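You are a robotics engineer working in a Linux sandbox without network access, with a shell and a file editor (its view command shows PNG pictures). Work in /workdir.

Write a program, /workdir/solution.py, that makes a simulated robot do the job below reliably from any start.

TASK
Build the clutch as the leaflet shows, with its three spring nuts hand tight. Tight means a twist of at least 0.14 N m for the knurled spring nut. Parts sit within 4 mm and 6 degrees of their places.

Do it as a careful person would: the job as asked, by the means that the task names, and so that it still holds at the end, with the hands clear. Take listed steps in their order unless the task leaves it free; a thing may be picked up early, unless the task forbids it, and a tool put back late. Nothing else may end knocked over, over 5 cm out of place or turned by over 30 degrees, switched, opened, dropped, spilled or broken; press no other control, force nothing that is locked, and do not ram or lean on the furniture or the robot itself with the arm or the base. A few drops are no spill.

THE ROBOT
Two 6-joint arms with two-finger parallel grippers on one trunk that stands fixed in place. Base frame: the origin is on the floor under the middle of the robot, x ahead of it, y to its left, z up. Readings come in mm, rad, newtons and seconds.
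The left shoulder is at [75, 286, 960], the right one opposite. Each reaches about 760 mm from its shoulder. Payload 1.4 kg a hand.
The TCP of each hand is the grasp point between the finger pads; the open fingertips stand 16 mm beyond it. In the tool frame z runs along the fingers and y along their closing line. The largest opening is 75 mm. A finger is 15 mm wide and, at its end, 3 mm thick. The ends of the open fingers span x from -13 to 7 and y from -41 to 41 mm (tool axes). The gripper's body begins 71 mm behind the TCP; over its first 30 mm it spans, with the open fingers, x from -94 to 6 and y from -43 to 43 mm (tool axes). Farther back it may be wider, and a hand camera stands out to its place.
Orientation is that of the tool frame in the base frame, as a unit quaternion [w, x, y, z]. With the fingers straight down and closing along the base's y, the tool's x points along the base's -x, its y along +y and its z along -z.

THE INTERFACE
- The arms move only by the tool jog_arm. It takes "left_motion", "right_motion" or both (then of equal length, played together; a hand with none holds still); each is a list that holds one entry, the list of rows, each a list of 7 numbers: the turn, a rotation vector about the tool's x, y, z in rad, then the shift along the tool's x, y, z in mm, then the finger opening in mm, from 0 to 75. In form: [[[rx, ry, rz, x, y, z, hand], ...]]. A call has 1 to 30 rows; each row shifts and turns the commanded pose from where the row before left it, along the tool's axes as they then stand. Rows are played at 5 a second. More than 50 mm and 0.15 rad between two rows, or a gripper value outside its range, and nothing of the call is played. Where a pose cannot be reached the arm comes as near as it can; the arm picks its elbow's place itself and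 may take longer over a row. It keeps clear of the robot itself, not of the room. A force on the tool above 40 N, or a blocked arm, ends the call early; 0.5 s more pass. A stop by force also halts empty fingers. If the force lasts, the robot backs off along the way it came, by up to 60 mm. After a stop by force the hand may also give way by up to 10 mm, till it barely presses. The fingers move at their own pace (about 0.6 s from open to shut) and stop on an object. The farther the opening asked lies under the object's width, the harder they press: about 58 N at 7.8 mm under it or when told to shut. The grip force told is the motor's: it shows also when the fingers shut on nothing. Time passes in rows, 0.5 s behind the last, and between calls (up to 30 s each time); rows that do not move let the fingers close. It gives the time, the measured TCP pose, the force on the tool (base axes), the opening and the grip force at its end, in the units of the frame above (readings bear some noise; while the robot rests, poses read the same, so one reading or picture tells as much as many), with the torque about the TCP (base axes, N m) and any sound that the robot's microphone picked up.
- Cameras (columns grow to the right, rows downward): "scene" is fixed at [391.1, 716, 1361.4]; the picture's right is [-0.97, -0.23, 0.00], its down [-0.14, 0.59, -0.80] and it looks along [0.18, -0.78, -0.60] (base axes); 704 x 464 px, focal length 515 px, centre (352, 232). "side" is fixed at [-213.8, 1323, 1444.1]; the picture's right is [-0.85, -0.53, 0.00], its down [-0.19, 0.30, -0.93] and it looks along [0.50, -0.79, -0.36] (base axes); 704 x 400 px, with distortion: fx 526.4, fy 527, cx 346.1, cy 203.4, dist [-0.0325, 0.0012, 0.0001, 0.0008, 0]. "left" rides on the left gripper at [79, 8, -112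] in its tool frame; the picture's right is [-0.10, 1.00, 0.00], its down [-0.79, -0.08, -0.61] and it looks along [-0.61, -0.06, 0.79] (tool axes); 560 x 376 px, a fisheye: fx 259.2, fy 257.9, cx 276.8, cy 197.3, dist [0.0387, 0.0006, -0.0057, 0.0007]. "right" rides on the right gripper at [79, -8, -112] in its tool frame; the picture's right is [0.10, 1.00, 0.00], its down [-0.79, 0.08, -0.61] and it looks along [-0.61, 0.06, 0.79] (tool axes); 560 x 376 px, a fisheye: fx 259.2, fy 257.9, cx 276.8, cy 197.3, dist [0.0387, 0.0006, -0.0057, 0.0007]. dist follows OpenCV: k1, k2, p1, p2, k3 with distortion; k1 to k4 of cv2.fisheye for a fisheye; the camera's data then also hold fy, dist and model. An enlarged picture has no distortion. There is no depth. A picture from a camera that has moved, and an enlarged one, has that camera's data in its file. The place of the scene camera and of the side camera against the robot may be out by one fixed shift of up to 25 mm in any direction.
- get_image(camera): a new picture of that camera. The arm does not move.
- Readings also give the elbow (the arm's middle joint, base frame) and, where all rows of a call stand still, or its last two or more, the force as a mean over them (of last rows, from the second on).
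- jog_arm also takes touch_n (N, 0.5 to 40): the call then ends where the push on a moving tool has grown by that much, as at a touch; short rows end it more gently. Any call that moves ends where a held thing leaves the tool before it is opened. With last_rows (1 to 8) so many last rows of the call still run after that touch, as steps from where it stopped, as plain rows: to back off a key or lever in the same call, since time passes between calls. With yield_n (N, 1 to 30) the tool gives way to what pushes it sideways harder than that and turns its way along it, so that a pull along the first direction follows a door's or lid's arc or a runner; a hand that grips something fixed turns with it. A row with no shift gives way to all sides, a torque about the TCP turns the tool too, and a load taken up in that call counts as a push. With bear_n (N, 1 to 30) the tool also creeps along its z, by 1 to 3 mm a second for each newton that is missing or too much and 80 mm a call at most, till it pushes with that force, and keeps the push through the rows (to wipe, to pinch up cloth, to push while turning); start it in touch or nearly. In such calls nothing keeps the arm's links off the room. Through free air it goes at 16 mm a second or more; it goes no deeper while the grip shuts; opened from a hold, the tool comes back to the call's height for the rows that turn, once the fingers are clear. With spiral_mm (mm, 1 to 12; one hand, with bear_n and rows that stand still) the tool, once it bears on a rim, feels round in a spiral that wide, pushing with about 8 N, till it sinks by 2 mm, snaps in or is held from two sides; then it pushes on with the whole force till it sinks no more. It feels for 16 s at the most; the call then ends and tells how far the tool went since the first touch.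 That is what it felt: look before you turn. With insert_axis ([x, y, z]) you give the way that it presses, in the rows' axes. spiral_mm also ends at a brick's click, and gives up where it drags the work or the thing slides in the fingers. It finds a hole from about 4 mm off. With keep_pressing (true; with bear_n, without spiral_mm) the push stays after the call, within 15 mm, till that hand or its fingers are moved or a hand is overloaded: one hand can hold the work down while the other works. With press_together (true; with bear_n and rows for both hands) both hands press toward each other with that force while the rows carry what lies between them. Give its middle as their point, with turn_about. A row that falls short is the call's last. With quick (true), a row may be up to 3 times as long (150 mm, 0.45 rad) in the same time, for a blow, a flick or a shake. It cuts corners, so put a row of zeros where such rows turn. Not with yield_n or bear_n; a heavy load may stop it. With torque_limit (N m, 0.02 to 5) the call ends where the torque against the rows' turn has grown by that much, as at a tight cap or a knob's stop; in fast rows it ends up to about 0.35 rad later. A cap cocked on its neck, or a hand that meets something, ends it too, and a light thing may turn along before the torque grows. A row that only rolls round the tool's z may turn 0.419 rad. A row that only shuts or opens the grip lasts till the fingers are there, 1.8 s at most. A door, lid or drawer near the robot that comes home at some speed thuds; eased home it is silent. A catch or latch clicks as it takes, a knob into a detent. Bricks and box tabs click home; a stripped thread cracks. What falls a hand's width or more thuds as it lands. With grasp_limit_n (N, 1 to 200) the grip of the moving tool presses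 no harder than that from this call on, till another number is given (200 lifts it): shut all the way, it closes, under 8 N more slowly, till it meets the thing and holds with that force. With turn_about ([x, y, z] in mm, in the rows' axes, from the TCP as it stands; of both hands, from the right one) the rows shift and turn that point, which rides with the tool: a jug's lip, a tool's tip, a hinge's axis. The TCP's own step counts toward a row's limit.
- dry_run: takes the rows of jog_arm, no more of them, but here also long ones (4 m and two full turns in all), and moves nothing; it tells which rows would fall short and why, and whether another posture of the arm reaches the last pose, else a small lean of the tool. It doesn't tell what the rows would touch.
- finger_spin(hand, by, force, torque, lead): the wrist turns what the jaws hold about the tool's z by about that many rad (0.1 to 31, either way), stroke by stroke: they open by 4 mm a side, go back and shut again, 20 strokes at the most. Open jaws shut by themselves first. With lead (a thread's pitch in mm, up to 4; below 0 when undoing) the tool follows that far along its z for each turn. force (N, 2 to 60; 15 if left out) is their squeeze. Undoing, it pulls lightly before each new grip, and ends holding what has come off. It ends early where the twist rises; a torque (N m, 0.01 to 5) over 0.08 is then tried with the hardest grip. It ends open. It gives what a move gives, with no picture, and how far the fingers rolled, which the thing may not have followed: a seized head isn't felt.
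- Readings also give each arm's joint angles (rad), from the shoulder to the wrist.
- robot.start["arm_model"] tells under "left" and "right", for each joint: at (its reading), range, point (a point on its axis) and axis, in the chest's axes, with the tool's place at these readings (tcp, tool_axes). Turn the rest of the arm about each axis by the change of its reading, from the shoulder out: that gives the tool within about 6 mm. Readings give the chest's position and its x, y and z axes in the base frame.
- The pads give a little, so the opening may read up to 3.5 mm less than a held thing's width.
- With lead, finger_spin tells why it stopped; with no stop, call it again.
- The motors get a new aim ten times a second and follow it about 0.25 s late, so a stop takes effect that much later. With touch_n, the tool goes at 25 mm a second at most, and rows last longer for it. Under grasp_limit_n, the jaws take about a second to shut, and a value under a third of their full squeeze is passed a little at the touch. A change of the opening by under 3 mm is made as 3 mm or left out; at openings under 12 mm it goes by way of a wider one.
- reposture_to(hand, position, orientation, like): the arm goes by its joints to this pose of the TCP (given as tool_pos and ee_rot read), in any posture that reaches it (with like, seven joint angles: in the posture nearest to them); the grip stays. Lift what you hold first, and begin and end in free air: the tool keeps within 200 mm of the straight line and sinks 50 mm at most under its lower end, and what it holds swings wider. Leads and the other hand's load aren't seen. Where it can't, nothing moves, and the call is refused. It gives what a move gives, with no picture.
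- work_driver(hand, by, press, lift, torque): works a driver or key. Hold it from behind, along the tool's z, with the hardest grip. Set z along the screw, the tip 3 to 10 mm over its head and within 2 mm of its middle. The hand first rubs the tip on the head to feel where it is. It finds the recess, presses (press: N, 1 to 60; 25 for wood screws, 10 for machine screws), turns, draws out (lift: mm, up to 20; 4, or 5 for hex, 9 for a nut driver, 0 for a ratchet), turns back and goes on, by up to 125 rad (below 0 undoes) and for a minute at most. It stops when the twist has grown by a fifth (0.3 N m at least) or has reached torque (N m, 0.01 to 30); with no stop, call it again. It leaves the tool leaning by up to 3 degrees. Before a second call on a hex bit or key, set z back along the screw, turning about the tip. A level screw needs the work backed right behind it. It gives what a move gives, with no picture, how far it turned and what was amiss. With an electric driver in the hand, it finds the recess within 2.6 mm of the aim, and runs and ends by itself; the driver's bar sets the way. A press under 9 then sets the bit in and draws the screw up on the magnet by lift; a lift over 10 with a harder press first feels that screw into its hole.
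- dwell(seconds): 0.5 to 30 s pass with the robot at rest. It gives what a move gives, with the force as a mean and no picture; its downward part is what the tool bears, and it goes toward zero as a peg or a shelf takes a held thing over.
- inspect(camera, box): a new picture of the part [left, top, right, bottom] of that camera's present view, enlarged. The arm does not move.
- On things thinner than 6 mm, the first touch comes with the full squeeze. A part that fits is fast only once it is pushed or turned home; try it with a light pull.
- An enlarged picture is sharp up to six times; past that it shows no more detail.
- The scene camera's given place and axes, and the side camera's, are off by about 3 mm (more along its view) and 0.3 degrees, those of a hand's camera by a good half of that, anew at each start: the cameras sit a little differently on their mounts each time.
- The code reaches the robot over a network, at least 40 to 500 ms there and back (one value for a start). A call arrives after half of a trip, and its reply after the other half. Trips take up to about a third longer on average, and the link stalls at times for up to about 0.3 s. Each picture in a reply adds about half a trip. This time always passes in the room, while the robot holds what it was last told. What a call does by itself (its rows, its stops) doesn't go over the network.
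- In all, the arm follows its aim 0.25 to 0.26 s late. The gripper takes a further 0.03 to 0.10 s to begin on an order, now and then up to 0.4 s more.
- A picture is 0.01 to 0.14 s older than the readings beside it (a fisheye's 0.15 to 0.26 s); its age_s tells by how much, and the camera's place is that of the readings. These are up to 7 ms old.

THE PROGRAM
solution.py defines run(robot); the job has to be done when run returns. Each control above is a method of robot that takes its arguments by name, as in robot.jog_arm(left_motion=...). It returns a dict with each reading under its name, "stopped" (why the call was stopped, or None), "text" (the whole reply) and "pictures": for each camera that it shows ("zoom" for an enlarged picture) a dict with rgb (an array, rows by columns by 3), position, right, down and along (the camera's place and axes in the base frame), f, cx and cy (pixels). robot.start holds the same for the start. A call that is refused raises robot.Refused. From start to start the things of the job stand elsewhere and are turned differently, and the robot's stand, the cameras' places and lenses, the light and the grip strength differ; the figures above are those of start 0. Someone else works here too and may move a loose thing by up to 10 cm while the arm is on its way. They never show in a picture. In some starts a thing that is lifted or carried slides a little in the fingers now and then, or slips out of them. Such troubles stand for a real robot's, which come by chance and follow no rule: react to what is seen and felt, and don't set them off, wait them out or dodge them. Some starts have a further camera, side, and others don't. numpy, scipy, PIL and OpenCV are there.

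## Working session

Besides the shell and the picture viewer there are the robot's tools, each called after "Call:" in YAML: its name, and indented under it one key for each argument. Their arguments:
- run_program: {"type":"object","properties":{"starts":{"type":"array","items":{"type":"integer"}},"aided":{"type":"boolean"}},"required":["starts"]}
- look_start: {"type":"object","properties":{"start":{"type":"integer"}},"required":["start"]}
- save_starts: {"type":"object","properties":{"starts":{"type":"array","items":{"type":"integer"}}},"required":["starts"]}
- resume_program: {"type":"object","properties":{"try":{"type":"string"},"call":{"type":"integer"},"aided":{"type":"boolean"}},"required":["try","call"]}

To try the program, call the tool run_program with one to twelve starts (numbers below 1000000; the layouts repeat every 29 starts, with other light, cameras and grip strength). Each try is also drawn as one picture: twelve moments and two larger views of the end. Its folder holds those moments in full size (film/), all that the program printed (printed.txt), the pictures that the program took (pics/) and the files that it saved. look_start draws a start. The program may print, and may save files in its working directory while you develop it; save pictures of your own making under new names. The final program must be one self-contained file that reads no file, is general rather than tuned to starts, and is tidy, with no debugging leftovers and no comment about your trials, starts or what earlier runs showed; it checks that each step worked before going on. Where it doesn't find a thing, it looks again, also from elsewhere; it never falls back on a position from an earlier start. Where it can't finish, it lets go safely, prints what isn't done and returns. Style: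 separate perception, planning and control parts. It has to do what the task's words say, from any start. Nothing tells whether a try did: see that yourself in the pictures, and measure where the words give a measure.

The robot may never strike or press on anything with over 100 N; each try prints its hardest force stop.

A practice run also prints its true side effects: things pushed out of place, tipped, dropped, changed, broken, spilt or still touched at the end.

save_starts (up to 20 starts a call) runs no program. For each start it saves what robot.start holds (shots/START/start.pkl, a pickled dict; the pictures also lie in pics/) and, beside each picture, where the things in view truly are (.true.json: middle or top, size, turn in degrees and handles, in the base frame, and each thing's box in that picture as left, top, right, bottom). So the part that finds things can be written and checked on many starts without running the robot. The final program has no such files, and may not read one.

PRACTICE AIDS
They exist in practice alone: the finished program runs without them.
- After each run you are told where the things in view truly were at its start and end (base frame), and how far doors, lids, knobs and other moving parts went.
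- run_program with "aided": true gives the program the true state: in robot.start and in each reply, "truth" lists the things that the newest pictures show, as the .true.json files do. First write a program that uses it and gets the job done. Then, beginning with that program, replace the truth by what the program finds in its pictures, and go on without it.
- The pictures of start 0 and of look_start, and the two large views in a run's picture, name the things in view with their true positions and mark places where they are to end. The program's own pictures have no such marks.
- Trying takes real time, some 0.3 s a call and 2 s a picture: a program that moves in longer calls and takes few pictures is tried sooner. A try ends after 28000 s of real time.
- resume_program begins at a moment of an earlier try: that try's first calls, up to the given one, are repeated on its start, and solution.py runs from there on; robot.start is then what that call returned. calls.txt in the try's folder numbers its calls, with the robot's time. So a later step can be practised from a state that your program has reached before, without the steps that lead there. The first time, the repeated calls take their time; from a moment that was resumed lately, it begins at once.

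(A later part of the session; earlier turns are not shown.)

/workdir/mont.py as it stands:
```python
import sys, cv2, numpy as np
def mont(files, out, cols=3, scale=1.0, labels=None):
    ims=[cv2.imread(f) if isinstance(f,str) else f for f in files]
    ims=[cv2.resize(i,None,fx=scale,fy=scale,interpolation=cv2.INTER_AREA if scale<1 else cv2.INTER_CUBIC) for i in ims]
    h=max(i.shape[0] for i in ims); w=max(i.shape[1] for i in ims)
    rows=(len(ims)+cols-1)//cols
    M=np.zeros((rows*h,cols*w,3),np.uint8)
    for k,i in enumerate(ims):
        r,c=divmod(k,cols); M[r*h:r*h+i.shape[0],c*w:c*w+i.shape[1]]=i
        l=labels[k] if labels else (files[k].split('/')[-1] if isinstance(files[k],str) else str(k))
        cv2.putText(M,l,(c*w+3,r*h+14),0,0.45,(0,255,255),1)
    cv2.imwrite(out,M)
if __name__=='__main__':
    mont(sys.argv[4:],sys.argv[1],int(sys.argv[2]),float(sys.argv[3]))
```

Call:
run_program:
  starts: [1470,2055,2056,2034,2051,2049,2900,2904,2909,2912,2920,2925]

```text
start 1470: the program ran to its end; ended at 2007 s after 1233 calls; force stops 0; side effects: none; picture: runs/036_start1470/film.png
truly, at the start (base frame, mm): clutch basket middle [595.0, 60.0, 786.0], turned -81.0 degrees; friction plate middle [470.0, 240.0, 760.0], turned -90.0 degrees; steel plate middle [470.0, 390.0, 759.0], turned -90.0 degrees; friction plate middle [620.0, 390.0, 760.0], turned -90.0 degrees; steel plate middle [620.0, 240.0, 759.0], turned -90.0 degrees; friction plate middle [620.0, -140.0, 760.0], turned -90.0 degrees; clutch lifter middle [443.0, -303.0, 759.0], turned 59.0 degrees; pressure plate middle [625.0, -316.0, 770.0], turned -165.0 degrees; spring cup middle [444.0, -43.0, 751.0], turned -179.0 degrees; clutch spring middle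 [376.0, -219.0, 748.0], turned -88.0 degrees; spring cup middle [489.0, -192.0, 760.0], turned 43.0 degrees; clutch spring middle [516.0, -306.0, 765.0], turned 31.0 degrees; spring cup middle [510.0, -235.0, 760.0], turned -90.0 degrees; clutch spring middle [468.0, -249.0, 765.0], turned 22.0 degrees; knurled spring nut middle [503.0, -59.0, 749.0], turned -180.0 degrees; knurled spring nut middle [430.0, -175.0, 755.0], turned -90.0 degrees
truly, at the end (base frame, mm): clutch basket middle [595.0, 60.0, 786.0], turned -81.0 degrees; friction plate middle [595.0, 60.0, 788.0], turned -36.0 degrees; steel plate middle [594.0, 60.0, 786.0], turned 147.0 degrees; friction plate middle [595.0, 60.0, 783.0], turned -170.0 degrees; steel plate middle [594.0, 60.0, 791.0], turned -45.0 degrees; friction plate middle [594.0, 60.0, 793.0], turned -126.0 degrees; clutch lifter middle [595.0, 60.0, 794.0], turned 128.0 degrees; pressure plate middle [595.0, 60.0, 807.0], turned -81.0 degrees; spring cup middle [586.0, 37.0, 799.0], turned 165.0 degrees; clutch spring middle [585.0, 37.0, 806.0], turned -179.0 degrees; spring cup middle [618.0, 64.0, 800.0], turned 72.0 degrees; clutch spring middle [578.0, 80.0, 806.0], turned 65.0 degrees; spring cup middle [579.0, 79.0, 799.0], turned -101.0 degrees; clutch spring middle [618.0, 65.0, 806.0], turned 36.0 degrees; knurled spring nut middle [586.0, 38.0, 828.0], turned 20.0 degrees; knurled spring nut middle [619.0, 64.0, 829.0], turned -68.0 degrees
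Trying again, as the steel plate slipped out of the left hand.
Trying again, as the clutch spring is no longer where it was.
Trying again, as the knurled spring nut moved as the fingers came down.
A nut is down and tight at 0.23 N m.
A nut is down and tight at 0.23 N m.
A nut is down and tight at 0.21 N m.

start 2055: the program ran to its end; ended at 2688 s after 1414 calls; force stops 0; side effects: none; picture: runs/036_start2055/film.png
truly, at the start (base frame, mm): clutch basket middle [648.0, -47.0, 786.0], turned 105.0 degrees; friction plate middle [520.0, 140.0, 760.0], turned -90.0 degrees; steel plate middle [520.0, 290.0, 759.0], turned -90.0 degrees; friction plate middle [670.0, 290.0, 760.0], turned -90.0 degrees; steel plate middle [670.0, 140.0, 759.0], turned -90.0 degrees; friction plate middle [670.0, -240.0, 760.0], turned -90.0 degrees; clutch lifter middle [520.0, -420.0, 759.0], turned -90.0 degrees; pressure plate middle [646.0, -361.0, 766.0], turned 177.0 degrees; spring cup middle [421.0, -318.0, 751.0], turned 95.0 degrees; clutch spring middle [511.0, -190.0, 765.0], turned 89.0 degrees; spring cup middle [476.0, -400.0, 760.0], turned -159.0 degrees; clutch spring middle [495.0, -268.0, 765.0], turned 141.0 degrees; spring cup middle [537.0, -296.0, 760.0], turned -32.0 degrees; clutch spring middle [520.0, -335.0, 765.0], turned -90.0 degrees; knurled spring nut middle [462.0, -231.0, 755.0], turned 178.0 degrees; knurled spring nut middle [536.0, -373.0, 755.0], turned 24.0 degrees
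truly, at the end (base frame, mm): clutch basket middle [648.0, -47.0, 786.0], turned 105.0 degrees; friction plate middle [648.0, -46.0, 788.0], turned -120.0 degrees; steel plate middle [648.0, -46.0, 786.0], turned -28.0 degrees; friction plate middle [648.0, -47.0, 783.0], turned -75.0 degrees; steel plate middle [648.0, -47.0, 791.0], turned -63.0 degrees; friction plate middle [648.0, -46.0, 793.0], turned -120.0 degrees; clutch lifter middle [648.0, -47.0, 794.0], turned -64.0 degrees; pressure plate middle [648.0, -45.0, 807.0], turned -135.0 degrees; spring cup middle [654.0, -23.0, 799.0], turned -145.0 degrees; clutch spring middle [626.0, -53.0, 806.0], turned 82.0 degrees; spring cup middle [666.0, -63.0, 799.0], turned -145.0 degrees; clutch spring middle [667.0, -63.0, 806.0], turned 125.0 degrees; spring cup middle [625.0, -53.0, 800.0], turned -9.0 degrees; clutch spring middle [654.0, -23.0, 806.0], turned -52.0 degrees; knurled spring nut middle [654.0, -24.0, 828.0], turned 17.0 degrees; knurled spring nut middle [665.0, -64.0, 828.0], turned -39.0 degrees
Trying again, as the friction plate slipped out of the right hand.
Trying again, as the pressure plate slipped out of the right hand.
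Trying again, as the pressure plate slipped out of the right hand.
A nut is down and tight at 0.20 N m.
A nut is down and tight at 0.33 N m.
A nut is down and tight at 0.25 N m.

start 2056: the program ran to its end; ended at 1794 s after 1131 calls; force stops 0; side effects: none; picture: runs/036_start2056/film.png
truly, at the start (base frame, mm): clutch basket middle [566.0, -2.0, 786.0], turned -90.0 degrees; friction plate middle [451.0, 187.0, 760.0], turned -89.0 degrees; steel plate middle [448.0, 337.0, 759.0], turned -89.0 degrees; friction plate middle [598.0, 340.0, 760.0], turned -89.0 degrees; steel plate middle [601.0, 190.0, 759.0], turned -89.0 degrees; friction plate middle [620.0, -190.0, 760.0], turned -90.0 degrees; clutch lifter middle [479.0, -326.0, 759.0], turned -30.0 degrees; pressure plate middle [615.0, -372.0, 770.0], turned -39.0 degrees; spring cup middle [406.0, -175.0, 760.0], turned -52.0 degrees; clutch spring middle [458.0, -125.0, 765.0], turned -79.0 degrees; spring cup middle [484.0, -387.0, 760.0], turned -138.0 degrees; clutch spring middle [408.0, -227.0, 765.0], turned -39.0 degrees; spring cup middle [510.0, -285.0, 760.0], turned -90.0 degrees; clutch spring middle [505.0, -206.0, 765.0], turned -112.0 degrees; knurled spring nut middle [423.0, -112.0, 751.0], turned -114.0 degrees; knurled spring nut middle [436.0, -330.0, 755.0], turned -34.0 degrees
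truly, at the end (base frame, mm): clutch basket middle [566.0, -2.0, 786.0], turned -90.0 degrees; friction plate middle [565.0, -2.0, 788.0], turned -90.0 degrees; steel plate middle [565.0, -2.0, 786.0], turned 174.0 degrees; friction plate middle [566.0, -2.0, 783.0], turned -180.0 degrees; steel plate middle [564.0, -2.0, 791.0], turned -65.0 degrees; friction plate middle [565.0, -2.0, 793.0], turned -135.0 degrees; clutch lifter middle [566.0, -2.0, 794.0], turned 32.0 degrees; pressure plate middle [565.0, -2.0, 807.0], turned 30.0 degrees; spring cup middle [589.0, -1.0, 800.0], turned -44.0 degrees; clutch spring middle [589.0, -1.0, 806.0], turned -93.0 degrees; spring cup middle [553.0, -23.0, 799.0], turned -99.0 degrees; clutch spring middle [553.0, -23.0, 806.0], turned -18.0 degrees; spring cup middle [553.0, 19.0, 799.0], turned -31.0 degrees; clutch spring middle [553.0, 19.0, 806.0], turned -91.0 degrees; knurled spring nut middle [554.0, -23.0, 828.0], turned 91.0 degrees; knurled spring nut middle [590.0, -2.0, 828.0], turned -53.0 degrees
A nut is down and tight at 0.20 N m.
A nut is down and tight at 0.27 N m.
A nut is down and tight at 0.25 N m.

start 2034: the program ran to its end; ended at 1099 s after 602 calls; force stops 0; side effects: none; picture: runs/036_start2034/film.png
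truly, at the start (base frame, mm): clutch basket middle [665.0, 45.0, 786.0], turned -82.0 degrees; friction plate middle [524.0, 228.0, 760.0], turned -89.0 degrees; steel plate middle [521.0, 378.0, 759.0], turned -89.0 degrees; friction plate middle [671.0, 381.0, 760.0], turned -89.0 degrees; steel plate middle [674.0, 231.0, 759.0], turned -89.0 degrees; friction plate middle [670.0, -140.0, 760.0], turned -90.0 degrees; clutch lifter middle [558.0, -274.0, 759.0], turned -108.0 degrees; pressure plate middle [696.0, -321.0, 766.0], turned 65.0 degrees; spring cup middle [488.0, -49.0, 751.0], turned 9.0 degrees; clutch spring middle [433.0, -134.0, 748.0], turned 90.0 degrees; spring cup middle [485.0, -161.0, 760.0], turned -5.0 degrees; clutch spring middle [541.0, -167.0, 765.0], turned 154.0 degrees; spring cup middle [452.0, -318.0, 760.0], turned -28.0 degrees; clutch spring middle [585.0, -350.0, 765.0], turned 155.0 degrees; knurled spring nut middle [553.0, -126.0, 755.0], turned 119.0 degrees; knurled spring nut middle [537.0, -342.0, 755.0], turned 172.0 degrees
truly, at the end (base frame, mm): clutch basket middle [665.0, 45.0, 786.0], turned -82.0 degrees; friction plate middle [666.0, 46.0, 789.0], turned -37.0 degrees; steel plate middle [665.0, 45.0, 786.0], turned 158.0 degrees; friction plate middle [665.0, 46.0, 784.0], turned -172.0 degrees; steel plate middle [667.0, 45.0, 791.0], turned -55.0 degrees; friction plate middle [659.0, 43.0, 807.0], turned -44.0 degrees; clutch lifter middle [558.0, -274.0, 759.0], turned -108.0 degrees; pressure plate middle [696.0, -321.0, 766.0], turned 65.0 degrees; spring cup middle [488.0, -49.0, 751.0], turned 9.0 degrees; clutch spring middle [433.0, -134.0, 748.0], turned 90.0 degrees; spring cup middle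 [485.0, -161.0, 760.0], turned -5.0 degrees; clutch spring middle [541.0, -167.0, 765.0], turned 154.0 degrees; spring cup middle [452.0, -318.0, 760.0], turned -28.0 degrees; clutch spring middle [585.0, -350.0, 765.0], turned 155.0 degrees; knurled spring nut middle [553.0, -126.0, 755.0], turned 119.0 degrees; knurled spring nut middle [537.0, -342.0, 755.0], turned 172.0 degrees
Trying again, as the friction plate is not in its seat.
Not done, as no friction plate was found. Not fitted: 1 x friction plate, 1 x clutch lifter, 1 x pressure plate, 3 x spring cup, 3 x clutch spring, 3 x knurled spring nut

start 2051: the program ran to its end; ended at 2013 s after 1193 calls; force stops 0; side effects: none; picture: runs/036_start2051/film.png
truly, at the start (base frame, mm): clutch basket middle [638.0, -22.0, 786.0], turned -93.0 degrees; friction plate middle [472.0, 193.0, 760.0], turned -88.0 degrees; steel plate middle [466.0, 343.0, 759.0], turned -88.0 degrees; friction plate middle [616.0, 349.0, 760.0], turned -88.0 degrees; steel plate middle [622.0, 200.0, 759.0], turned -88.0 degrees; friction plate middle [620.0, -190.0, 760.0], turned -90.0 degrees; clutch lifter middle [424.0, -261.0, 759.0], turned 41.0 degrees; pressure plate middle [638.0, -357.0, 769.0], turned -29.0 degrees; spring cup middle [429.0, -124.0, 760.0], turned 159.0 degrees; clutch spring middle [419.0, -167.0, 765.0], turned 128.0 degrees; spring cup middle [528.0, -328.0, 760.0], turned -102.0 degrees; clutch spring middle [500.0, -378.0, 765.0], turned -14.0 degrees; spring cup middle [510.0, -285.0, 760.0], turned -90.0 degrees; clutch spring middle [452.0, -319.0, 765.0], turned -173.0 degrees; knurled spring nut middle [392.0, -301.0, 751.0], turned 126.0 degrees; knurled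 spring nut middle [473.0, -273.0, 755.0], turned -100.0 degrees
truly, at the end (base frame, mm): clutch basket middle [638.0, -22.0, 786.0], turned -93.0 degrees; friction plate middle [637.0, -22.0, 788.0], turned -47.0 degrees; steel plate middle [637.0, -23.0, 786.0], turned -68.0 degrees; friction plate middle [638.0, -22.0, 783.0], turned 177.0 degrees; steel plate middle [638.0, -23.0, 791.0], turned -69.0 degrees; friction plate middle [639.0, -22.0, 793.0], turned -93.0 degrees; clutch lifter middle [638.0, -22.0, 794.0], turned 102.0 degrees; pressure plate middle [638.0, -21.0, 807.0], turned 27.0 degrees; spring cup middle [662.0, -22.0, 800.0], turned 171.0 degrees; clutch spring middle [661.0, -21.0, 806.0], turned 136.0 degrees; spring cup middle [625.0, -42.0, 799.0], turned -65.0 degrees; clutch spring middle [625.0, -42.0, 806.0], turned 19.0 degrees; spring cup middle [627.0, 0.0, 800.0], turned -57.0 degrees; clutch spring middle [627.0, 0.0, 806.0], turned 95.0 degrees; knurled spring nut middle [625.0, -42.0, 828.0], turned 8.0 degrees; knurled spring nut middle [662.0, -23.0, 829.0], turned -154.0 degrees
Trying again, as the friction plate slipped out of the right hand.
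A nut is down and tight at 0.21 N m.
A nut is down and tight at 0.21 N m.
A nut is down and tight at 0.27 N m.

start 2049: the program ran to its end; ended at 2072 s after 1264 calls; force stops 0; side effects: none; picture: runs/036_start2049/film.png
truly, at the start (base frame, mm): clutch basket middle [560.0, -118.0, 786.0], turned -176.0 degrees; friction plate middle [395.0, 61.0, 760.0], turned -88.0 degrees; steel plate middle [389.0, 211.0, 759.0], turned -88.0 degrees; friction plate middle [539.0, 217.0, 760.0], turned -88.0 degrees; steel plate middle [545.0, 67.0, 759.0], turned -88.0 degrees; friction plate middle [552.0, -295.0, 760.0], turned -91.0 degrees; clutch lifter middle [423.0, -497.0, 759.0], turned 136.0 degrees; pressure plate middle [540.0, -469.0, 768.0], turned 5.0 degrees; spring cup middle [400.0, -210.0, 751.0], turned -159.0 degrees; clutch spring middle [429.0, -263.0, 765.0], turned 168.0 degrees; spring cup middle [361.0, -429.0, 760.0], turned 130.0 degrees; clutch spring middle [403.0, -425.0, 765.0], turned -74.0 degrees; spring cup middle [415.0, -338.0, 760.0], turned 60.0 degrees; clutch spring middle [401.0, -387.0, 765.0], turned -91.0 degrees; knurled spring nut middle [363.0, -267.0, 755.0], turned -91.0 degrees; knurled spring nut middle [359.0, -309.0, 755.0], turned 95.0 degrees
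truly, at the end (base frame, mm): clutch basket middle [560.0, -118.0, 786.0], turned -176.0 degrees; friction plate middle [561.0, -118.0, 788.0], turned -131.0 degrees; steel plate middle [561.0, -119.0, 786.0], turned -152.0 degrees; friction plate middle [561.0, -118.0, 783.0], turned -41.0 degrees; steel plate middle [561.0, -118.0, 791.0], turned -128.0 degrees; friction plate middle [561.0, -118.0, 793.0], turned -131.0 degrees; clutch lifter middle [560.0, -119.0, 794.0], turned 140.0 degrees; pressure plate middle [561.0, -118.0, 807.0], turned 64.0 degrees; spring cup middle [539.0, -108.0, 799.0], turned -50.0 degrees; clutch spring middle [563.0, -141.0, 806.0], turned 159.0 degrees; spring cup middle [581.0, -104.0, 800.0], turned -178.0 degrees; clutch spring middle [539.0, -108.0, 806.0], turned -41.0 degrees; spring cup middle [563.0, -142.0, 800.0], turned 112.0 degrees; clutch spring middle [581.0, -104.0, 806.0], turned -65.0 degrees; knurled spring nut middle [562.0, -142.0, 829.0], turned -134.0 degrees; knurled spring nut middle [539.0, -108.0, 828.0], turned 65.0 degrees
Trying again, as the spring cup has not gone home.
Trying again, as the spring cup does not sit well in the hand.
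Trying again, as the spring cup is no longer where it was.
A nut is down and tight at 0.21 N m.
A nut is down and tight at 0.25 N m.
A nut is down and tight at 0.21 N m.

start 2900: the program ran to its end; ended at 2208 s after 1361 calls; force stops 0; side effects: none; picture: runs/036_start2900/film.png
truly, at the start (base frame, mm): clutch basket middle [604.0, -52.0, 786.0], turned -95.0 degrees; friction plate middle [504.0, 128.0, 760.0], turned -89.0 degrees; steel plate middle [501.0, 278.0, 759.0], turned -89.0 degrees; friction plate middle [651.0, 281.0, 760.0], turned -89.0 degrees; steel plate middle [654.0, 131.0, 759.0], turned -89.0 degrees; friction plate middle [670.0, -240.0, 760.0], turned -90.0 degrees; clutch lifter middle [564.0, -283.0, 759.0], turned -17.0 degrees; pressure plate middle [670.0, -390.0, 770.0], turned -90.0 degrees; spring cup middle [524.0, -173.0, 760.0], turned 66.0 degrees; clutch spring middle [456.0, -143.0, 748.0], turned 37.0 degrees; spring cup middle [534.0, -380.0, 760.0], turned -122.0 degrees; clutch spring middle [451.0, -310.0, 765.0], turned -150.0 degrees; spring cup middle [580.0, -326.0, 760.0], turned -173.0 degrees; clutch spring middle [486.0, -374.0, 765.0], turned -10.0 degrees; knurled spring nut middle [441.0, -275.0, 749.0], turned 91.0 degrees; knurled spring nut middle [583.0, -415.0, 755.0], turned -15.0 degrees
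truly, at the end (base frame, mm): clutch basket middle [604.0, -52.0, 786.0], turned -95.0 degrees; friction plate middle [603.0, -52.0, 788.0], turned -50.0 degrees; steel plate middle [602.0, -53.0, 786.0], turned -70.0 degrees; friction plate middle [604.0, -53.0, 783.0], turned -95.0 degrees; steel plate middle [603.0, -52.0, 791.0], turned -58.0 degrees; friction plate middle [603.0, -52.0, 793.0], turned -50.0 degrees; clutch lifter middle [603.0, -52.0, 794.0], turned 46.0 degrees; pressure plate middle [602.0, -52.0, 807.0], turned -95.0 degrees; spring cup middle [627.0, -54.0, 800.0], turned 78.0 degrees; clutch spring middle [590.0, -72.0, 806.0], turned -147.0 degrees; spring cup middle [589.0, -72.0, 799.0], turned -86.0 degrees; clutch spring middle [627.0, -53.0, 806.0], turned -119.0 degrees; spring cup middle [593.0, -30.0, 799.0], turned -125.0 degrees; clutch spring middle [593.0, -30.0, 806.0], turned 48.0 degrees; knurled spring nut middle [590.0, -72.0, 828.0], turned -15.0 degrees; knurled spring nut middle [627.0, -54.0, 829.0], turned -20.0 degrees
Trying again, as the friction plate slipped out of the right hand.
Trying again, as the spring cup is no longer where it was.
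Trying again, as the clutch spring has met something.
A nut is down and tight at 0.25 N m.
A nut is down and tight at 0.23 N m.
A nut is down and tight at 0.24 N m.

start 2904: the program ran to its end; ended at 2498 s after 1445 calls; force stops 0; side effects: none; picture: runs/036_start2904/film.png
truly, at the start (base frame, mm): clutch basket middle [665.0, 45.0, 786.0], turned -82.0 degrees; friction plate middle [524.0, 228.0, 760.0], turned -89.0 degrees; steel plate middle [521.0, 378.0, 759.0], turned -89.0 degrees; friction plate middle [671.0, 381.0, 760.0], turned -89.0 degrees; steel plate middle [674.0, 231.0, 759.0], turned -89.0 degrees; friction plate middle [670.0, -140.0, 760.0], turned -90.0 degrees; clutch lifter middle [558.0, -274.0, 759.0], turned -108.0 degrees; pressure plate middle [696.0, -321.0, 766.0], turned 65.0 degrees; spring cup middle [488.0, -49.0, 751.0], turned 9.0 degrees; clutch spring middle [433.0, -134.0, 748.0], turned 90.0 degrees; spring cup middle [485.0, -161.0, 760.0], turned -5.0 degrees; clutch spring middle [541.0, -167.0, 765.0], turned 154.0 degrees; spring cup middle [452.0, -318.0, 760.0], turned -28.0 degrees; clutch spring middle [585.0, -350.0, 765.0], turned 155.0 degrees; knurled spring nut middle [553.0, -126.0, 755.0], turned 119.0 degrees; knurled spring nut middle [537.0, -342.0, 755.0], turned 172.0 degrees
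truly, at the end (base frame, mm): clutch basket middle [665.0, 45.0, 786.0], turned -82.0 degrees; friction plate middle [666.0, 45.0, 788.0], turned -36.0 degrees; steel plate middle [664.0, 44.0, 786.0], turned 158.0 degrees; friction plate middle [666.0, 45.0, 783.0], turned -172.0 degrees; steel plate middle [666.0, 45.0, 791.0], turned -57.0 degrees; friction plate middle [666.0, 44.0, 793.0], turned -37.0 degrees; clutch lifter middle [665.0, 45.0, 794.0], turned -46.0 degrees; pressure plate middle [666.0, 45.0, 807.0], turned 38.0 degrees; spring cup middle [657.0, 22.0, 799.0], turned 11.0 degrees; clutch spring middle [657.0, 22.0, 806.0], turned 88.0 degrees; spring cup middle [689.0, 48.0, 800.0], turned 22.0 degrees; clutch spring middle [689.0, 49.0, 806.0], turned 174.0 degrees; spring cup middle [650.0, 63.0, 800.0], turned 25.0 degrees; clutch spring middle [650.0, 63.0, 806.0], turned -170.0 degrees; knurled spring nut middle [689.0, 49.0, 829.0], turned 107.0 degrees; knurled spring nut middle [651.0, 64.0, 829.0], turned 173.0 degrees
Trying again, as the clutch lifter has met something.
A nut is down and tight at 0.21 N m.
A nut is down and tight at 0.23 N m.
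A nut is down and tight at 0.20 N m.

start 2909: the program ran to its end; ended at 2268 s after 1208 calls; force stops 0; side effects: none; picture: runs/036_start2909/film.png
truly, at the start (base frame, mm): clutch basket middle [488.0, 106.0, 786.0], turned 19.0 degrees; friction plate middle [365.0, 295.0, 760.0], turned -89.0 degrees; steel plate middle [362.0, 445.0, 759.0], turned -89.0 degrees; friction plate middle [512.0, 448.0, 760.0], turned -89.0 degrees; steel plate middle [515.0, 298.0, 759.0], turned -89.0 degrees; friction plate middle [520.0, -90.0, 760.0], turned -90.0 degrees; clutch lifter middle [338.0, -177.0, 759.0], turned 18.0 degrees; pressure plate middle [509.0, -227.0, 770.0], turned -71.0 degrees; spring cup middle [374.0, -41.0, 760.0], turned 81.0 degrees; clutch spring middle [418.0, -26.0, 765.0], turned -114.0 degrees; spring cup middle [410.0, -125.0, 760.0], turned -90.0 degrees; clutch spring middle [394.0, -295.0, 765.0], turned 96.0 degrees; spring cup middle [330.0, -107.0, 760.0], turned -139.0 degrees; clutch spring middle [281.0, -288.0, 748.0], turned 90.0 degrees; knurled spring nut middle [379.0, -79.0, 755.0], turned -99.0 degrees; knurled spring nut middle [381.0, -228.0, 755.0], turned -86.0 degrees
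truly, at the end (base frame, mm): clutch basket middle [488.0, 106.0, 786.0], turned 19.0 degrees; friction plate middle [488.0, 107.0, 788.0], turned -26.0 degrees; steel plate middle [488.0, 105.0, 786.0], turned 163.0 degrees; friction plate middle [488.0, 107.0, 783.0], turned 154.0 degrees; steel plate middle [488.0, 105.0, 791.0], turned 175.0 degrees; friction plate middle [488.0, 106.0, 793.0], turned -116.0 degrees; clutch lifter middle [488.0, 106.0, 794.0], turned 7.0 degrees; pressure plate middle [489.0, 106.0, 807.0], turned 20.0 degrees; spring cup middle [480.0, 128.0, 800.0], turned 89.0 degrees; clutch spring middle [473.0, 87.0, 806.0], turned -108.0 degrees; spring cup middle [512.0, 101.0, 799.0], turned -60.0 degrees; clutch spring middle [479.0, 128.0, 806.0], turned 153.0 degrees; spring cup middle [472.0, 88.0, 799.0], turned -71.0 degrees; clutch spring middle [512.0, 101.0, 806.0], turned 175.0 degrees; knurled spring nut middle [480.0, 129.0, 829.0], turned -92.0 degrees; knurled spring nut middle [512.0, 101.0, 828.0], turned -176.0 degrees
A nut is down and tight at 0.30 N m.
A nut is down and tight at 0.25 N m.
A nut is down and tight at 0.26 N m.

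start 2912: the program ran to its end; ended at 2221 s after 1096 calls; force stops 0; side effects: none; picture: runs/036_start2912/film.png
truly, at the start (base frame, mm): clutch basket middle [584.0, -100.0, 786.0], turned -9.0 degrees; friction plate middle [453.0, 86.0, 760.0], turned -91.0 degrees; steel plate middle [455.0, 236.0, 759.0], turned -91.0 degrees; friction plate middle [605.0, 234.0, 760.0], turned -91.0 degrees; steel plate middle [603.0, 84.0, 759.0], turned -91.0 degrees; friction plate middle [620.0, -290.0, 760.0], turned -90.0 degrees; clutch lifter middle [415.0, -465.0, 759.0], turned 166.0 degrees; pressure plate middle [617.0, -458.0, 770.0], turned 33.0 degrees; spring cup middle [488.0, -273.0, 760.0], turned -161.0 degrees; clutch spring middle [406.0, -195.0, 748.0], turned -1.0 degrees; spring cup middle [510.0, -491.0, 760.0], turned -162.0 degrees; clutch spring middle [507.0, -451.0, 765.0], turned -139.0 degrees; spring cup middle [510.0, -385.0, 760.0], turned -90.0 degrees; clutch spring middle [460.0, -342.0, 765.0], turned 96.0 degrees; knurled spring nut middle [417.0, -277.0, 755.0], turned -52.0 degrees; knurled spring nut middle [430.0, -325.0, 755.0], turned -90.0 degrees
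truly, at the end (base frame, mm): clutch basket middle [584.0, -100.0, 786.0], turned -9.0 degrees; friction plate middle [586.0, -101.0, 788.0], turned -144.0 degrees; steel plate middle [586.0, -101.0, 786.0], turned -68.0 degrees; friction plate middle [585.0, -101.0, 783.0], turned 170.0 degrees; steel plate middle [587.0, -100.0, 791.0], turned -68.0 degrees; friction plate middle [585.0, -101.0, 793.0], turned -145.0 degrees; clutch lifter middle [584.0, -101.0, 794.0], turned -152.0 degrees; pressure plate middle [584.0, -101.0, 807.0], turned 110.0 degrees; spring cup middle [588.0, -77.0, 800.0], turned -144.0 degrees; clutch spring middle [604.0, -116.0, 806.0], turned -110.0 degrees; spring cup middle [603.0, -116.0, 799.0], turned -144.0 degrees; clutch spring middle [561.0, -110.0, 806.0], turned -99.0 degrees; spring cup middle [562.0, -110.0, 799.0], turned -61.0 degrees; clutch spring middle [587.0, -77.0, 806.0], turned 139.0 degrees; knurled spring nut middle [588.0, -77.0, 829.0], turned -83.0 degrees; knurled spring nut middle [562.0, -109.0, 828.0], turned -168.0 degrees
A nut is down and tight at 0.23 N m.
A nut is down and tight at 0.21 N m.
A nut is down and tight at 0.22 N m.

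start 2920: the program ran to its end; ended at 2166 s after 1292 calls; force stops 0; side effects: none; picture: runs/036_start2920/film.png
truly, at the start (base frame, mm): clutch basket middle [595.0, 60.0, 786.0], turned -81.0 degrees; friction plate middle [470.0, 240.0, 760.0], turned -90.0 degrees; steel plate middle [470.0, 390.0, 759.0], turned -90.0 degrees; friction plate middle [620.0, 390.0, 760.0], turned -90.0 degrees; steel plate middle [620.0, 240.0, 759.0], turned -90.0 degrees; friction plate middle [620.0, -140.0, 760.0], turned -90.0 degrees; clutch lifter middle [443.0, -303.0, 759.0], turned 59.0 degrees; pressure plate middle [625.0, -316.0, 770.0], turned -165.0 degrees; spring cup middle [444.0, -43.0, 751.0], turned -179.0 degrees; clutch spring middle [376.0, -219.0, 748.0], turned -88.0 degrees; spring cup middle [489.0, -192.0, 760.0], turned 43.0 degrees; clutch spring middle [516.0, -306.0, 765.0], turned 31.0 degrees; spring cup middle [510.0, -235.0, 760.0], turned -90.0 degrees; clutch spring middle [468.0, -249.0, 765.0], turned 22.0 degrees; knurled spring nut middle [503.0, -59.0, 749.0], turned -180.0 degrees; knurled spring nut middle [430.0, -175.0, 755.0], turned -90.0 degrees
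truly, at the end (base frame, mm): clutch basket middle [595.0, 60.0, 786.0], turned -81.0 degrees; friction plate middle [595.0, 60.0, 788.0], turned -35.0 degrees; steel plate middle [595.0, 59.0, 786.0], turned 159.0 degrees; friction plate middle [595.0, 59.0, 783.0], turned -171.0 degrees; steel plate middle [595.0, 60.0, 791.0], turned -45.0 degrees; friction plate middle [596.0, 60.0, 793.0], turned -80.0 degrees; clutch lifter middle [595.0, 61.0, 794.0], turned 127.0 degrees; pressure plate middle [595.0, 59.0, 807.0], turned -80.0 degrees; spring cup middle [587.0, 37.0, 799.0], turned 178.0 degrees; clutch spring middle [588.0, 36.0, 806.0], turned -44.0 degrees; spring cup middle [619.0, 64.0, 800.0], turned 76.0 degrees; clutch spring middle [579.0, 78.0, 806.0], turned 54.0 degrees; spring cup middle [580.0, 78.0, 799.0], turned -89.0 degrees; clutch spring middle [619.0, 64.0, 806.0], turned 39.0 degrees; knurled spring nut middle [580.0, 79.0, 828.0], turned 74.0 degrees; knurled spring nut middle [586.0, 38.0, 828.0], turned 147.0 degrees
Trying again, as the steel plate slipped out of the left hand.
Trying again, as the friction plate slipped out of the right hand.
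Trying again, as the spring cup has not gone home.
A nut is down and tight at 0.20 N m.
A nut is down and tight at 0.20 N m.
A nut is down and tight at 0.24 N m.

start 2925: the program ran to its end; ended at 2424 s after 1427 calls; force stops 0; side effects: none; picture: runs/036_start2925/film.png
truly, at the start (base frame, mm): clutch basket middle [648.0, -47.0, 786.0], turned 105.0 degrees; friction plate middle [520.0, 140.0, 760.0], turned -90.0 degrees; steel plate middle [520.0, 290.0, 759.0], turned -90.0 degrees; friction plate middle [670.0, 290.0, 760.0], turned -90.0 degrees; steel plate middle [670.0, 140.0, 759.0], turned -90.0 degrees; friction plate middle [670.0, -240.0, 760.0], turned -90.0 degrees; clutch lifter middle [520.0, -420.0, 759.0], turned -90.0 degrees; pressure plate middle [646.0, -361.0, 766.0], turned 177.0 degrees; spring cup middle [421.0, -318.0, 751.0], turned 95.0 degrees; clutch spring middle [511.0, -190.0, 765.0], turned 89.0 degrees; spring cup middle [476.0, -400.0, 760.0], turned -159.0 degrees; clutch spring middle [495.0, -268.0, 765.0], turned 141.0 degrees; spring cup middle [537.0, -296.0, 760.0], turned -32.0 degrees; clutch spring middle [520.0, -335.0, 765.0], turned -90.0 degrees; knurled spring nut middle [462.0, -231.0, 755.0], turned 178.0 degrees; knurled spring nut middle [536.0, -373.0, 755.0], turned 24.0 degrees
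truly, at the end (base frame, mm): clutch basket middle [648.0, -47.0, 786.0], turned 105.0 degrees; friction plate middle [649.0, -47.0, 788.0], turned -120.0 degrees; steel plate middle [648.0, -47.0, 786.0], turned -27.0 degrees; friction plate middle [649.0, -48.0, 783.0], turned -75.0 degrees; steel plate middle [648.0, -49.0, 791.0], turned -73.0 degrees; friction plate middle [648.0, -48.0, 793.0], turned -120.0 degrees; clutch lifter middle [648.0, -48.0, 794.0], turned -90.0 degrees; pressure plate middle [648.0, -46.0, 807.0], turned -135.0 degrees; spring cup middle [654.0, -24.0, 799.0], turned -135.0 degrees; clutch spring middle [626.0, -54.0, 806.0], turned 93.0 degrees; spring cup middle [666.0, -64.0, 799.0], turned -151.0 degrees; clutch spring middle [667.0, -64.0, 806.0], turned 171.0 degrees; spring cup middle [625.0, -53.0, 800.0], turned -11.0 degrees; clutch spring middle [655.0, -23.0, 806.0], turned -54.0 degrees; knurled spring nut middle [625.0, -53.0, 829.0], turned 160.0 degrees; knurled spring nut middle [654.0, -24.0, 828.0], turned -57.0 degrees
A nut is down and tight at 0.28 N m.
A nut is down and tight at 0.21 N m.
A nut is down and tight at 0.27 N m.
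```

```bash
cd /workdir && cp tmp/built.py solution.py; ./T 036; n=$(grep -n "CHECKPOINT" runs/036_start2034/log.txt | tail -1 | cut -d: -f1); tail -n +$n runs/036_start2034/log.txt | cut -c1-260 | head -90
```

```text
036_start1470 cp 15 2006 cpu 135.73 rss 234 | [3]257s steel slipped out of left hand; [5]417s BLOCKED; [12]867s spring is no longer where it was; [13]987s nut moved as fingers came down; [14]1391s BLOCKED
036_start2034 cp 4 1099 cpu 305.35 rss 293 | [4]441s friction is not in its seat; [4]1087s no friction was found
036_start2049 cp 15 2071 cpu 137.46 rss 234 | [7]561s cup has not gone home; [7]621s cup does not sit well in hand; [7]657s cup is no longer where it was
036_start2051 cp 15 2012 cpu 139.83 rss 239 | [2]259s friction slipped out of right hand; [14]1353s BLOCKED; [15]1632s setdown
036_start2055 cp 15 2688 cpu 146.66 rss 233 | [4]406s friction slipped out of right hand; [5]546s BLOCKED; [6]614s pressure slipped out of right hand x2; [9]982s setdown
036_start2056 cp 15 1794 cpu 126.29 rss 233 | [7]480s BLOCKED; [15]1526s BLOCKED
036_start2900 cp 15 2208 cpu 130.24 rss 215 | [4]367s friction slipped out of right hand; [9]736s cup is no longer where it was; [9]804s BLOCKED; [10]874s BLOCKED; [11]925s spring has met something; [15]1794s setdown
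036_start2904 cp 15 2497 cpu 135.77 rss 233 | [5]487s lifter has met something; [5]612s BLOCKED; [8]849s BLOCKED; [12]1182s setdown; [13]1384s BLOCKED; [14]1691s setdown; [14]1794s BLOCKED
036_start2909 cp 15 2268 cpu 182.80 rss 256 | [-]205s SURVEYED missing ['spring']; [12]1068s setdown
036_start2912 cp 15 2221 cpu 115.40 rss 233 | [5]540s BLOCKED; [14]1561s BLOCKED
036_start2920 cp 15 2166 cpu 137.85 rss 234 | [3]278s steel slipped out of left hand; [4]366s friction slipped out of right hand; [8]712s BLOCKED; [9]815s BLOCKED; [9]844s cup has not gone home; [9]909s BLOCKED x2
036_start2925 cp 15 2423 cpu 128.30 rss 233 | [9]752s setdown
 360 c249 CHECKPOINT 4
 365 c250 travel right lag [-0.3  0.8  3.1] [ 0.  -0.3  0.2] r 510
 365 c251 #122 right tray q 0.73 278 innov [-0.5  1.6 -0.4] [-0.1 -0.2  0.1] sur 4
 365 c252 #123 right plate q 0.79 396 innov [0.7 0.3 1.2] [-0.1 -0.1  0. ] sur 4
 365 c252 MOVE friction plate [ 670.  -138.4  758. ] tilt 0.0 yaw 0.1 right cost 4.95 pitch 55 rest False
 370 c253 travel left lag [-1.4  0.9 -1.4] [ 0.  -0.1  0.2] r 250
 374 c254 travel right lag [0.6 1.4 3.7] [ 0.4 -0.3  0.2] r 654
 374 c255 #124 right plate q 0.74 396 innov [ 3.6 -4.  -0.2] [-0.3 -0.  -0.5] sur 3
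 376 c257 #125 right plate q 0.76 353 innov [ 0.5 -1.2 -0.1] [-0.1  0.2 -0.1] sur 2
 378 c258   settle 1 [ 0.7  0.9 -2.3] [ 0.3  0.1 -0. ] -> [ 0.6  0.5 -3. ] [-0.   0.1  0. ] press 0.7 
 381 c261   lower 0.6,0.5,-12.5/1 0.3,0.6,-6.6/-0 -1.0,0.4,-2.8/1 -0.5,0.7,-0.4/1 turn [0.  0.  0.1]
 381 c262 #126 right plate q 0.66 217 innov [-0.4  0.8 -2. ] [ 0.  -0.   0.1] sur 15
 390 c270   settle 8 [-0.9  1.5 -2.3] [0.1 0.  0.1] -> [-0.7 -0.6 -1.1] [-0.3  0.3 -0.1] press 11.7 UNSETTLED
 390 c270   settle 0 [-0.7 -0.6 -1.1] [-0.3  0.3 -0.1] -> [-0.7 -0.6 -1.1] [-0.3  0.3 -0.1] press 11.7 
 392 c271   lower 0.0,0.0,-3.0/12 1.8,0.1,-3.4/5 turn [ 0.2 -0.5 -0.1]
 394 c272 grip 10.60 expected 13.50 True
 396 c274 #127 right plate q 0.72 318 innov [ 0.6 -2.1 -1. ] [ 0.4 -2.   0.2] sur 5
 396 c274 in hand [-1.8 -0.7  4.6] [-0.7 -2.4  1.4]
 396 c274 placing [-0.  -0.  68.6] tilt 0.0 yaw 135.0 pitch 53 cost 1.90
 401 c275 travel left lag [-3.3  1.8 -0.2] [ 0.2 -0.2  0.3] r 490
 407 c277 travel right lag [-0.9 -0.7  0.4] [-0.1  0.3 -0.4] r 689
 407 c278 #128 right basket q 0.71 810 innov [ 3.8 -5.5  0.7] [-0.2 -0.1 -0.4] sur 12
 407 c278 #129 right plate q 0.66 302 innov [0.2 0.  0.3] [-0.1 -0.3  0.2] sur 7
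 407 c279 #130 left basket q 0.69 717 innov [ 1.3 -0.8 -0.7] [ 0.  -0.   0.1] sur 3
 407 c279 #131 left plate q 0.34 236 innov [ 0.1 -0.3  0.9] [-0.  -0.1 -0.5] UNSEEN
 409 c280   settle 1 [ 4.5 -4.  -8.5] [ 0.1 -0.2 -0.1] -> [ 0.1  0.9 -2.4] [ 0.3 -0.2 -0. ] press 0.5 
 416 c285   lower 0.1,0.9,-30.2/0 0.9,0.5,-21.6/-2 1.1,-0.2,-17.6/1 -0.0,-0.4,-8.9/-2 -1.6,-1.2,-8.2/5 2.1,1.5,1.4/-3 turn [ 0.2 -0.5 -0.1]
 420 c289   settle 4 [ 2.1  1.5 -0.1] [ 0.2 -0.5 -0.1] -> [-0.   0.5  0.2] [0.1 0.1 0. ] press -2.0 
 420 c290 #132 right basket q 0.66 585 innov [-1.5 -0.1 -0.1] [ 0.   0.2 -0.1] sur 3
 420 c290 #133 right plate q 0.64 292 innov [ 0.1 -0.3  0.2] [-0.1 -0.2  0.1] sur 8
 420 c291 #134 left basket q 0.61 477 innov [ 0.1 -0.4 -0.1] [-0.  0. -0.] sur 1
 420 c291 #135 left plate q 0.35 221 innov [ 0.4 -0.4  0.6] [ 0.1 -0.1 -0.4] UNSEEN
 420 c291   lined [-1.3  0.6 -0. ] [ 0.2  0.3 -0.1]
 424 c293   settle 2 [-1.3  0.6 -0. ] [ 0.2  0.3 -0.1] -> [ 0.3 -0.1 -0.1] [ 0.1 -0.3 -0.2] press -1.7 
 424 c294 #136 right basket q 0.66 589 innov [-0.2  0.1  0.1] [-0.   0.1 -0. ] sur 1
 424 c294 #137 right plate q 0.62 295 innov [-0.1 -0.  -0. ] [-0.  -0.1  0.1] sur 2
 424 c294   lined [ 0.2  0.  -0. ] [ 0.1 -0.2 -0.2]
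 427 c296   lower 0.2,0.0,-1.6/-2 -0.3,0.2,-1.2/-0 0.2,-0.3,-0.4/0 turn [-0.1 -0.1  0.1]
 427 c297 #138 right plate q 0.62 292 innov [-0.1 -0.2  0.5] [-0.  -0.2  0.1] sur 17
 427 c297 release [-0.2 -0.3 69. ] tilt 0.1 yaw 135.0
 434 c301 travel right lag [-0.9 -0.7 -1.8] [-0.1  0.2 -0.1] r 603
 434 c302 #139 left basket q 0.58 876 innov [ 0.1 -0.1 -0.1] [-0. -0.  0.] sur 0
 434 c303 #140 right basket q 0.64 900 innov [-0.1 -0.8  0.6] [-0.1 -0.1  0.2] sur 2
 434 c303 seated ['#141', '#142'] 0.30(51,t2) 0.37(63,t1) 0.38(58,t3) 0.43(60,t4) 0.36(61,t3) 0.36(57,t5) 0.37(61,t6) 0.37(57,t4) [ 2.4  0.4 60.4] tilt 4.2 yaw 134.1
 437 c304 travel right lag [-1.1 -0.4 -0.1] [ 0.  -0.1 -0.1] r 603
 437 c305 #143 left basket q 0.58 876 innov [ 0.1 -0.  -0.1] [-0. -0.  0.] sur 0
 437 c306 #144 right basket q 0.65 882 innov [-0.8 -0.3 -0.4] [-0.   0.   0.1] sur 2
 437 c306 seated ['#145', '#146'] 0.32(52,t2) 0.34(64,t1) 0.38(59,t2) 0.42(61,t4) 0.40(60,t3) 0.35(57,t5) 0.38(60,t6) 0.33(58,t7) [ 1.6 -0.2 60.7] tilt 4.1 yaw 133.7
 441 c307 travel right lag [-0.  -2.2  1.8] [0.2 0.1 0.2] r 606
 441 c308 #147 left basket q 0.59 876 innov [ 0.1 -0.1 -0.1] [-0. -0.  0.] sur 0
 441 c309 #148 right basket q 0.64 884 innov [-1.7  1.6  0.3] [-0.1 -0.   0.2] sur 4
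 441 c309 seated ['#149', '#150'] 0.32(52,t3) 0.36(63,t2) 0.35(60,t6) 0.42(60,t4) 0.38(62,t3) 0.35(57,t5) 0.37(62,t4) 0.38(60,t6) [ 2.6  0.9 60.4] tilt 4.2 yaw 134.6
 441 c309 TROUBLE the friction plate is not in its seat 
 447 c310 travel right lag [ 3.2 -1.9  0.9] [-0.2  0.1  0.2] r 254
 450 c311 travel left lag [0.4 0.7 1.3] [0.  0.1 0.2] r 550
 450 c312 #151 left basket q 0.65 959 innov [-0.6 -0.6 -0.5] [-0.   0.  -0.1] sur 1
 450 c312 search ['friction plate'] [666.  48. 740.]
 452 c313 travel left lag [0.6 0.4 0.6] [-0.2 -0.5  0.2] r 555
 452 c314 #152 left basket q 0.64 776 innov [ 0.6  0.3 -0. ] [-0.  0. -0.] sur 1
 452 c316 #153 identify_plate 0.21 friction plate [ 677.4 -138.8  749.1] tilt 12.9 yaw 39.5
 452 c316 rims [624. -46. 780.] 0.06
 452 c317 #154 identify_plate 0.00 None None
 452 c317 rims [608. -46. 778.] 0.05
 452 c318 #155 identify_plate 0.00 None None
 452 c318 rims [640. -50. 780.] 0.05
 452 c319 #156 identify_plate 0.00 None None
 452 c319 search ['friction plate'] [666.  48. 740.]
 463 c320 travel left lag [-1.3  1.3 -5.3] [0.1 0.3 0.3] r 534
 463 c321 #157 left basket q 0.63 897 innov [-0.2  0.2  1. ] [-0.1  0.   0. ] sur 1
 467 c322 travel left lag [-0.7  0.8 -2.2] [-0.  -0.  -0.2] r 251
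 471 c323 travel right lag [0.3 0.4 1.7] [-0.1 -0.  -0.3] r 566
 471 c324 #158 right basket q 0.63 875 innov [-1.8  1.4  1.2] [-0.1  0.1  0.2] sur 4
 476 c325 travel right lag [ 0.1  0.5 -0.8] [0.2 0.  0.2] r 252
 480 c326 travel left lag [ 1.2  2.2 -1.8] [0.1 0.  0.3] r 519
 480 c327 #159 left basket q 0.66 903 innov [-0.5 -0.9 -0.2] [ 0.  -0.  -0.2] sur 1
 480 c327 fallen ['#160', '#161', '#162'] friction plate 0.41 363 [648.   15.2 807.4] tilt 12.6 yaw 12.6
 480 c327 search ['friction plate'] [ 664. -123.  740.]
 493 c328 travel right lag [-0.4 -1.3  4.3] [-0.  -0.2 -0.2] r 527
 493 c329 #163 right basket q 0.64 866 innov [-1.1  1.  -0.5] [-0.3  0.2  0.3] sur 6
 493 c330 #164 right tray q 0.75 324 innov [ 0.1  0.6 -0.8] [ 0.1 -0.1 -0. ] sur 4
 493 c331 #165 identify_plate 0.19 friction plate [ 660.1 -140.2  755.7] tilt 9.3 yaw 22.9
 493 c331 rims [582. -45. 762.] 0.03
 493 c331 search ['friction plate'] [668. 220. 740.]
 499 c332 travel left lag [ 0.7  0.7 -0.2] [-0.  -0.3  0.1] r 512
 499 c333 #166 left basket q 0.61 894 innov [ 0.1  0.6 -0.7] [ 0.1  0.1 -0. ] sur 1
 499 c334 #167 left tray q 0.84 339 innov [ 0.6 -0.3 -0.8] [ 0.  -0.1 -0.1] sur 2
 499 c335 #168 identify_plate 0.17 friction plate [532.9 217.2 761. ] tilt 9.9 yaw 13.9
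 499 c336 #169 identify_plate 0.14 friction plate [681.6 228.5 759.6] tilt 10.9 yaw 35.4
 499 c336 rims [694. 342. 754.] 0.03
 499 c336 search ['friction plate'] [464.  17. 740.]
```

```bash
cd /workdir && cd runs/036_start2034/dbg && python3 ../../../mont.py ../../../tmp/m.png 3 0.9 126* 127* 137* 138* 141* 142*; cd /workdir; grep -h "fallen" runs/036_start2034/log.txt | cut -c1-200; ls runs/036_start2034/views | grep -i "fallen\|seated4" | tr '\n' ' '
```

```text
 480 c327 fallen ['#160', '#161', '#162'] friction plate 0.41 363 [648.   15.2 807.4] tilt 12.6 yaw 12.6
 599 c374 fallen ['#190', '#191', '#192'] friction plate 0.35 756 [635.  -19.  791.5] tilt 41.9 yaw 74.4
 715 c432 fallen ['#233', '#234', '#235'] friction plate 0.28 396 [609.3 -65.  763.7] tilt 35.3 yaw 45.3
 885 c506 fallen ['#282', '#283', '#284'] friction plate 0.41 348 [652.1  14.3 803.5] tilt 28.9 yaw 66.0
 994 c559 fallen ['#322', '#323', '#324'] friction plate 0.33 391 [635.2 -24.7 794.4] tilt 45.2 yaw 26.9
1087 c601 fallen ['#350', '#351', '#352'] friction plate 0.29 396 [602.6 -57.3 764.2] tilt 26.2 yaw 37.0
fallen327_0.pkl fallen327_1.pkl fallen327_2.pkl fallen374_0.pkl fallen374_1.pkl fallen374_2.pkl fallen432_0.pkl fallen432_1.pkl fallen432_2.pkl fallen506_0.pkl fallen506_1.pkl fallen506_2.pkl fallen559_0.pkl fallen559_1.pkl fallen559_2.pkl fallen601_0.pkl fallen601_1.pkl fallen601_2.pkl seated4_303.pkl seated4_306.pkl seated4_309.pkl 
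```

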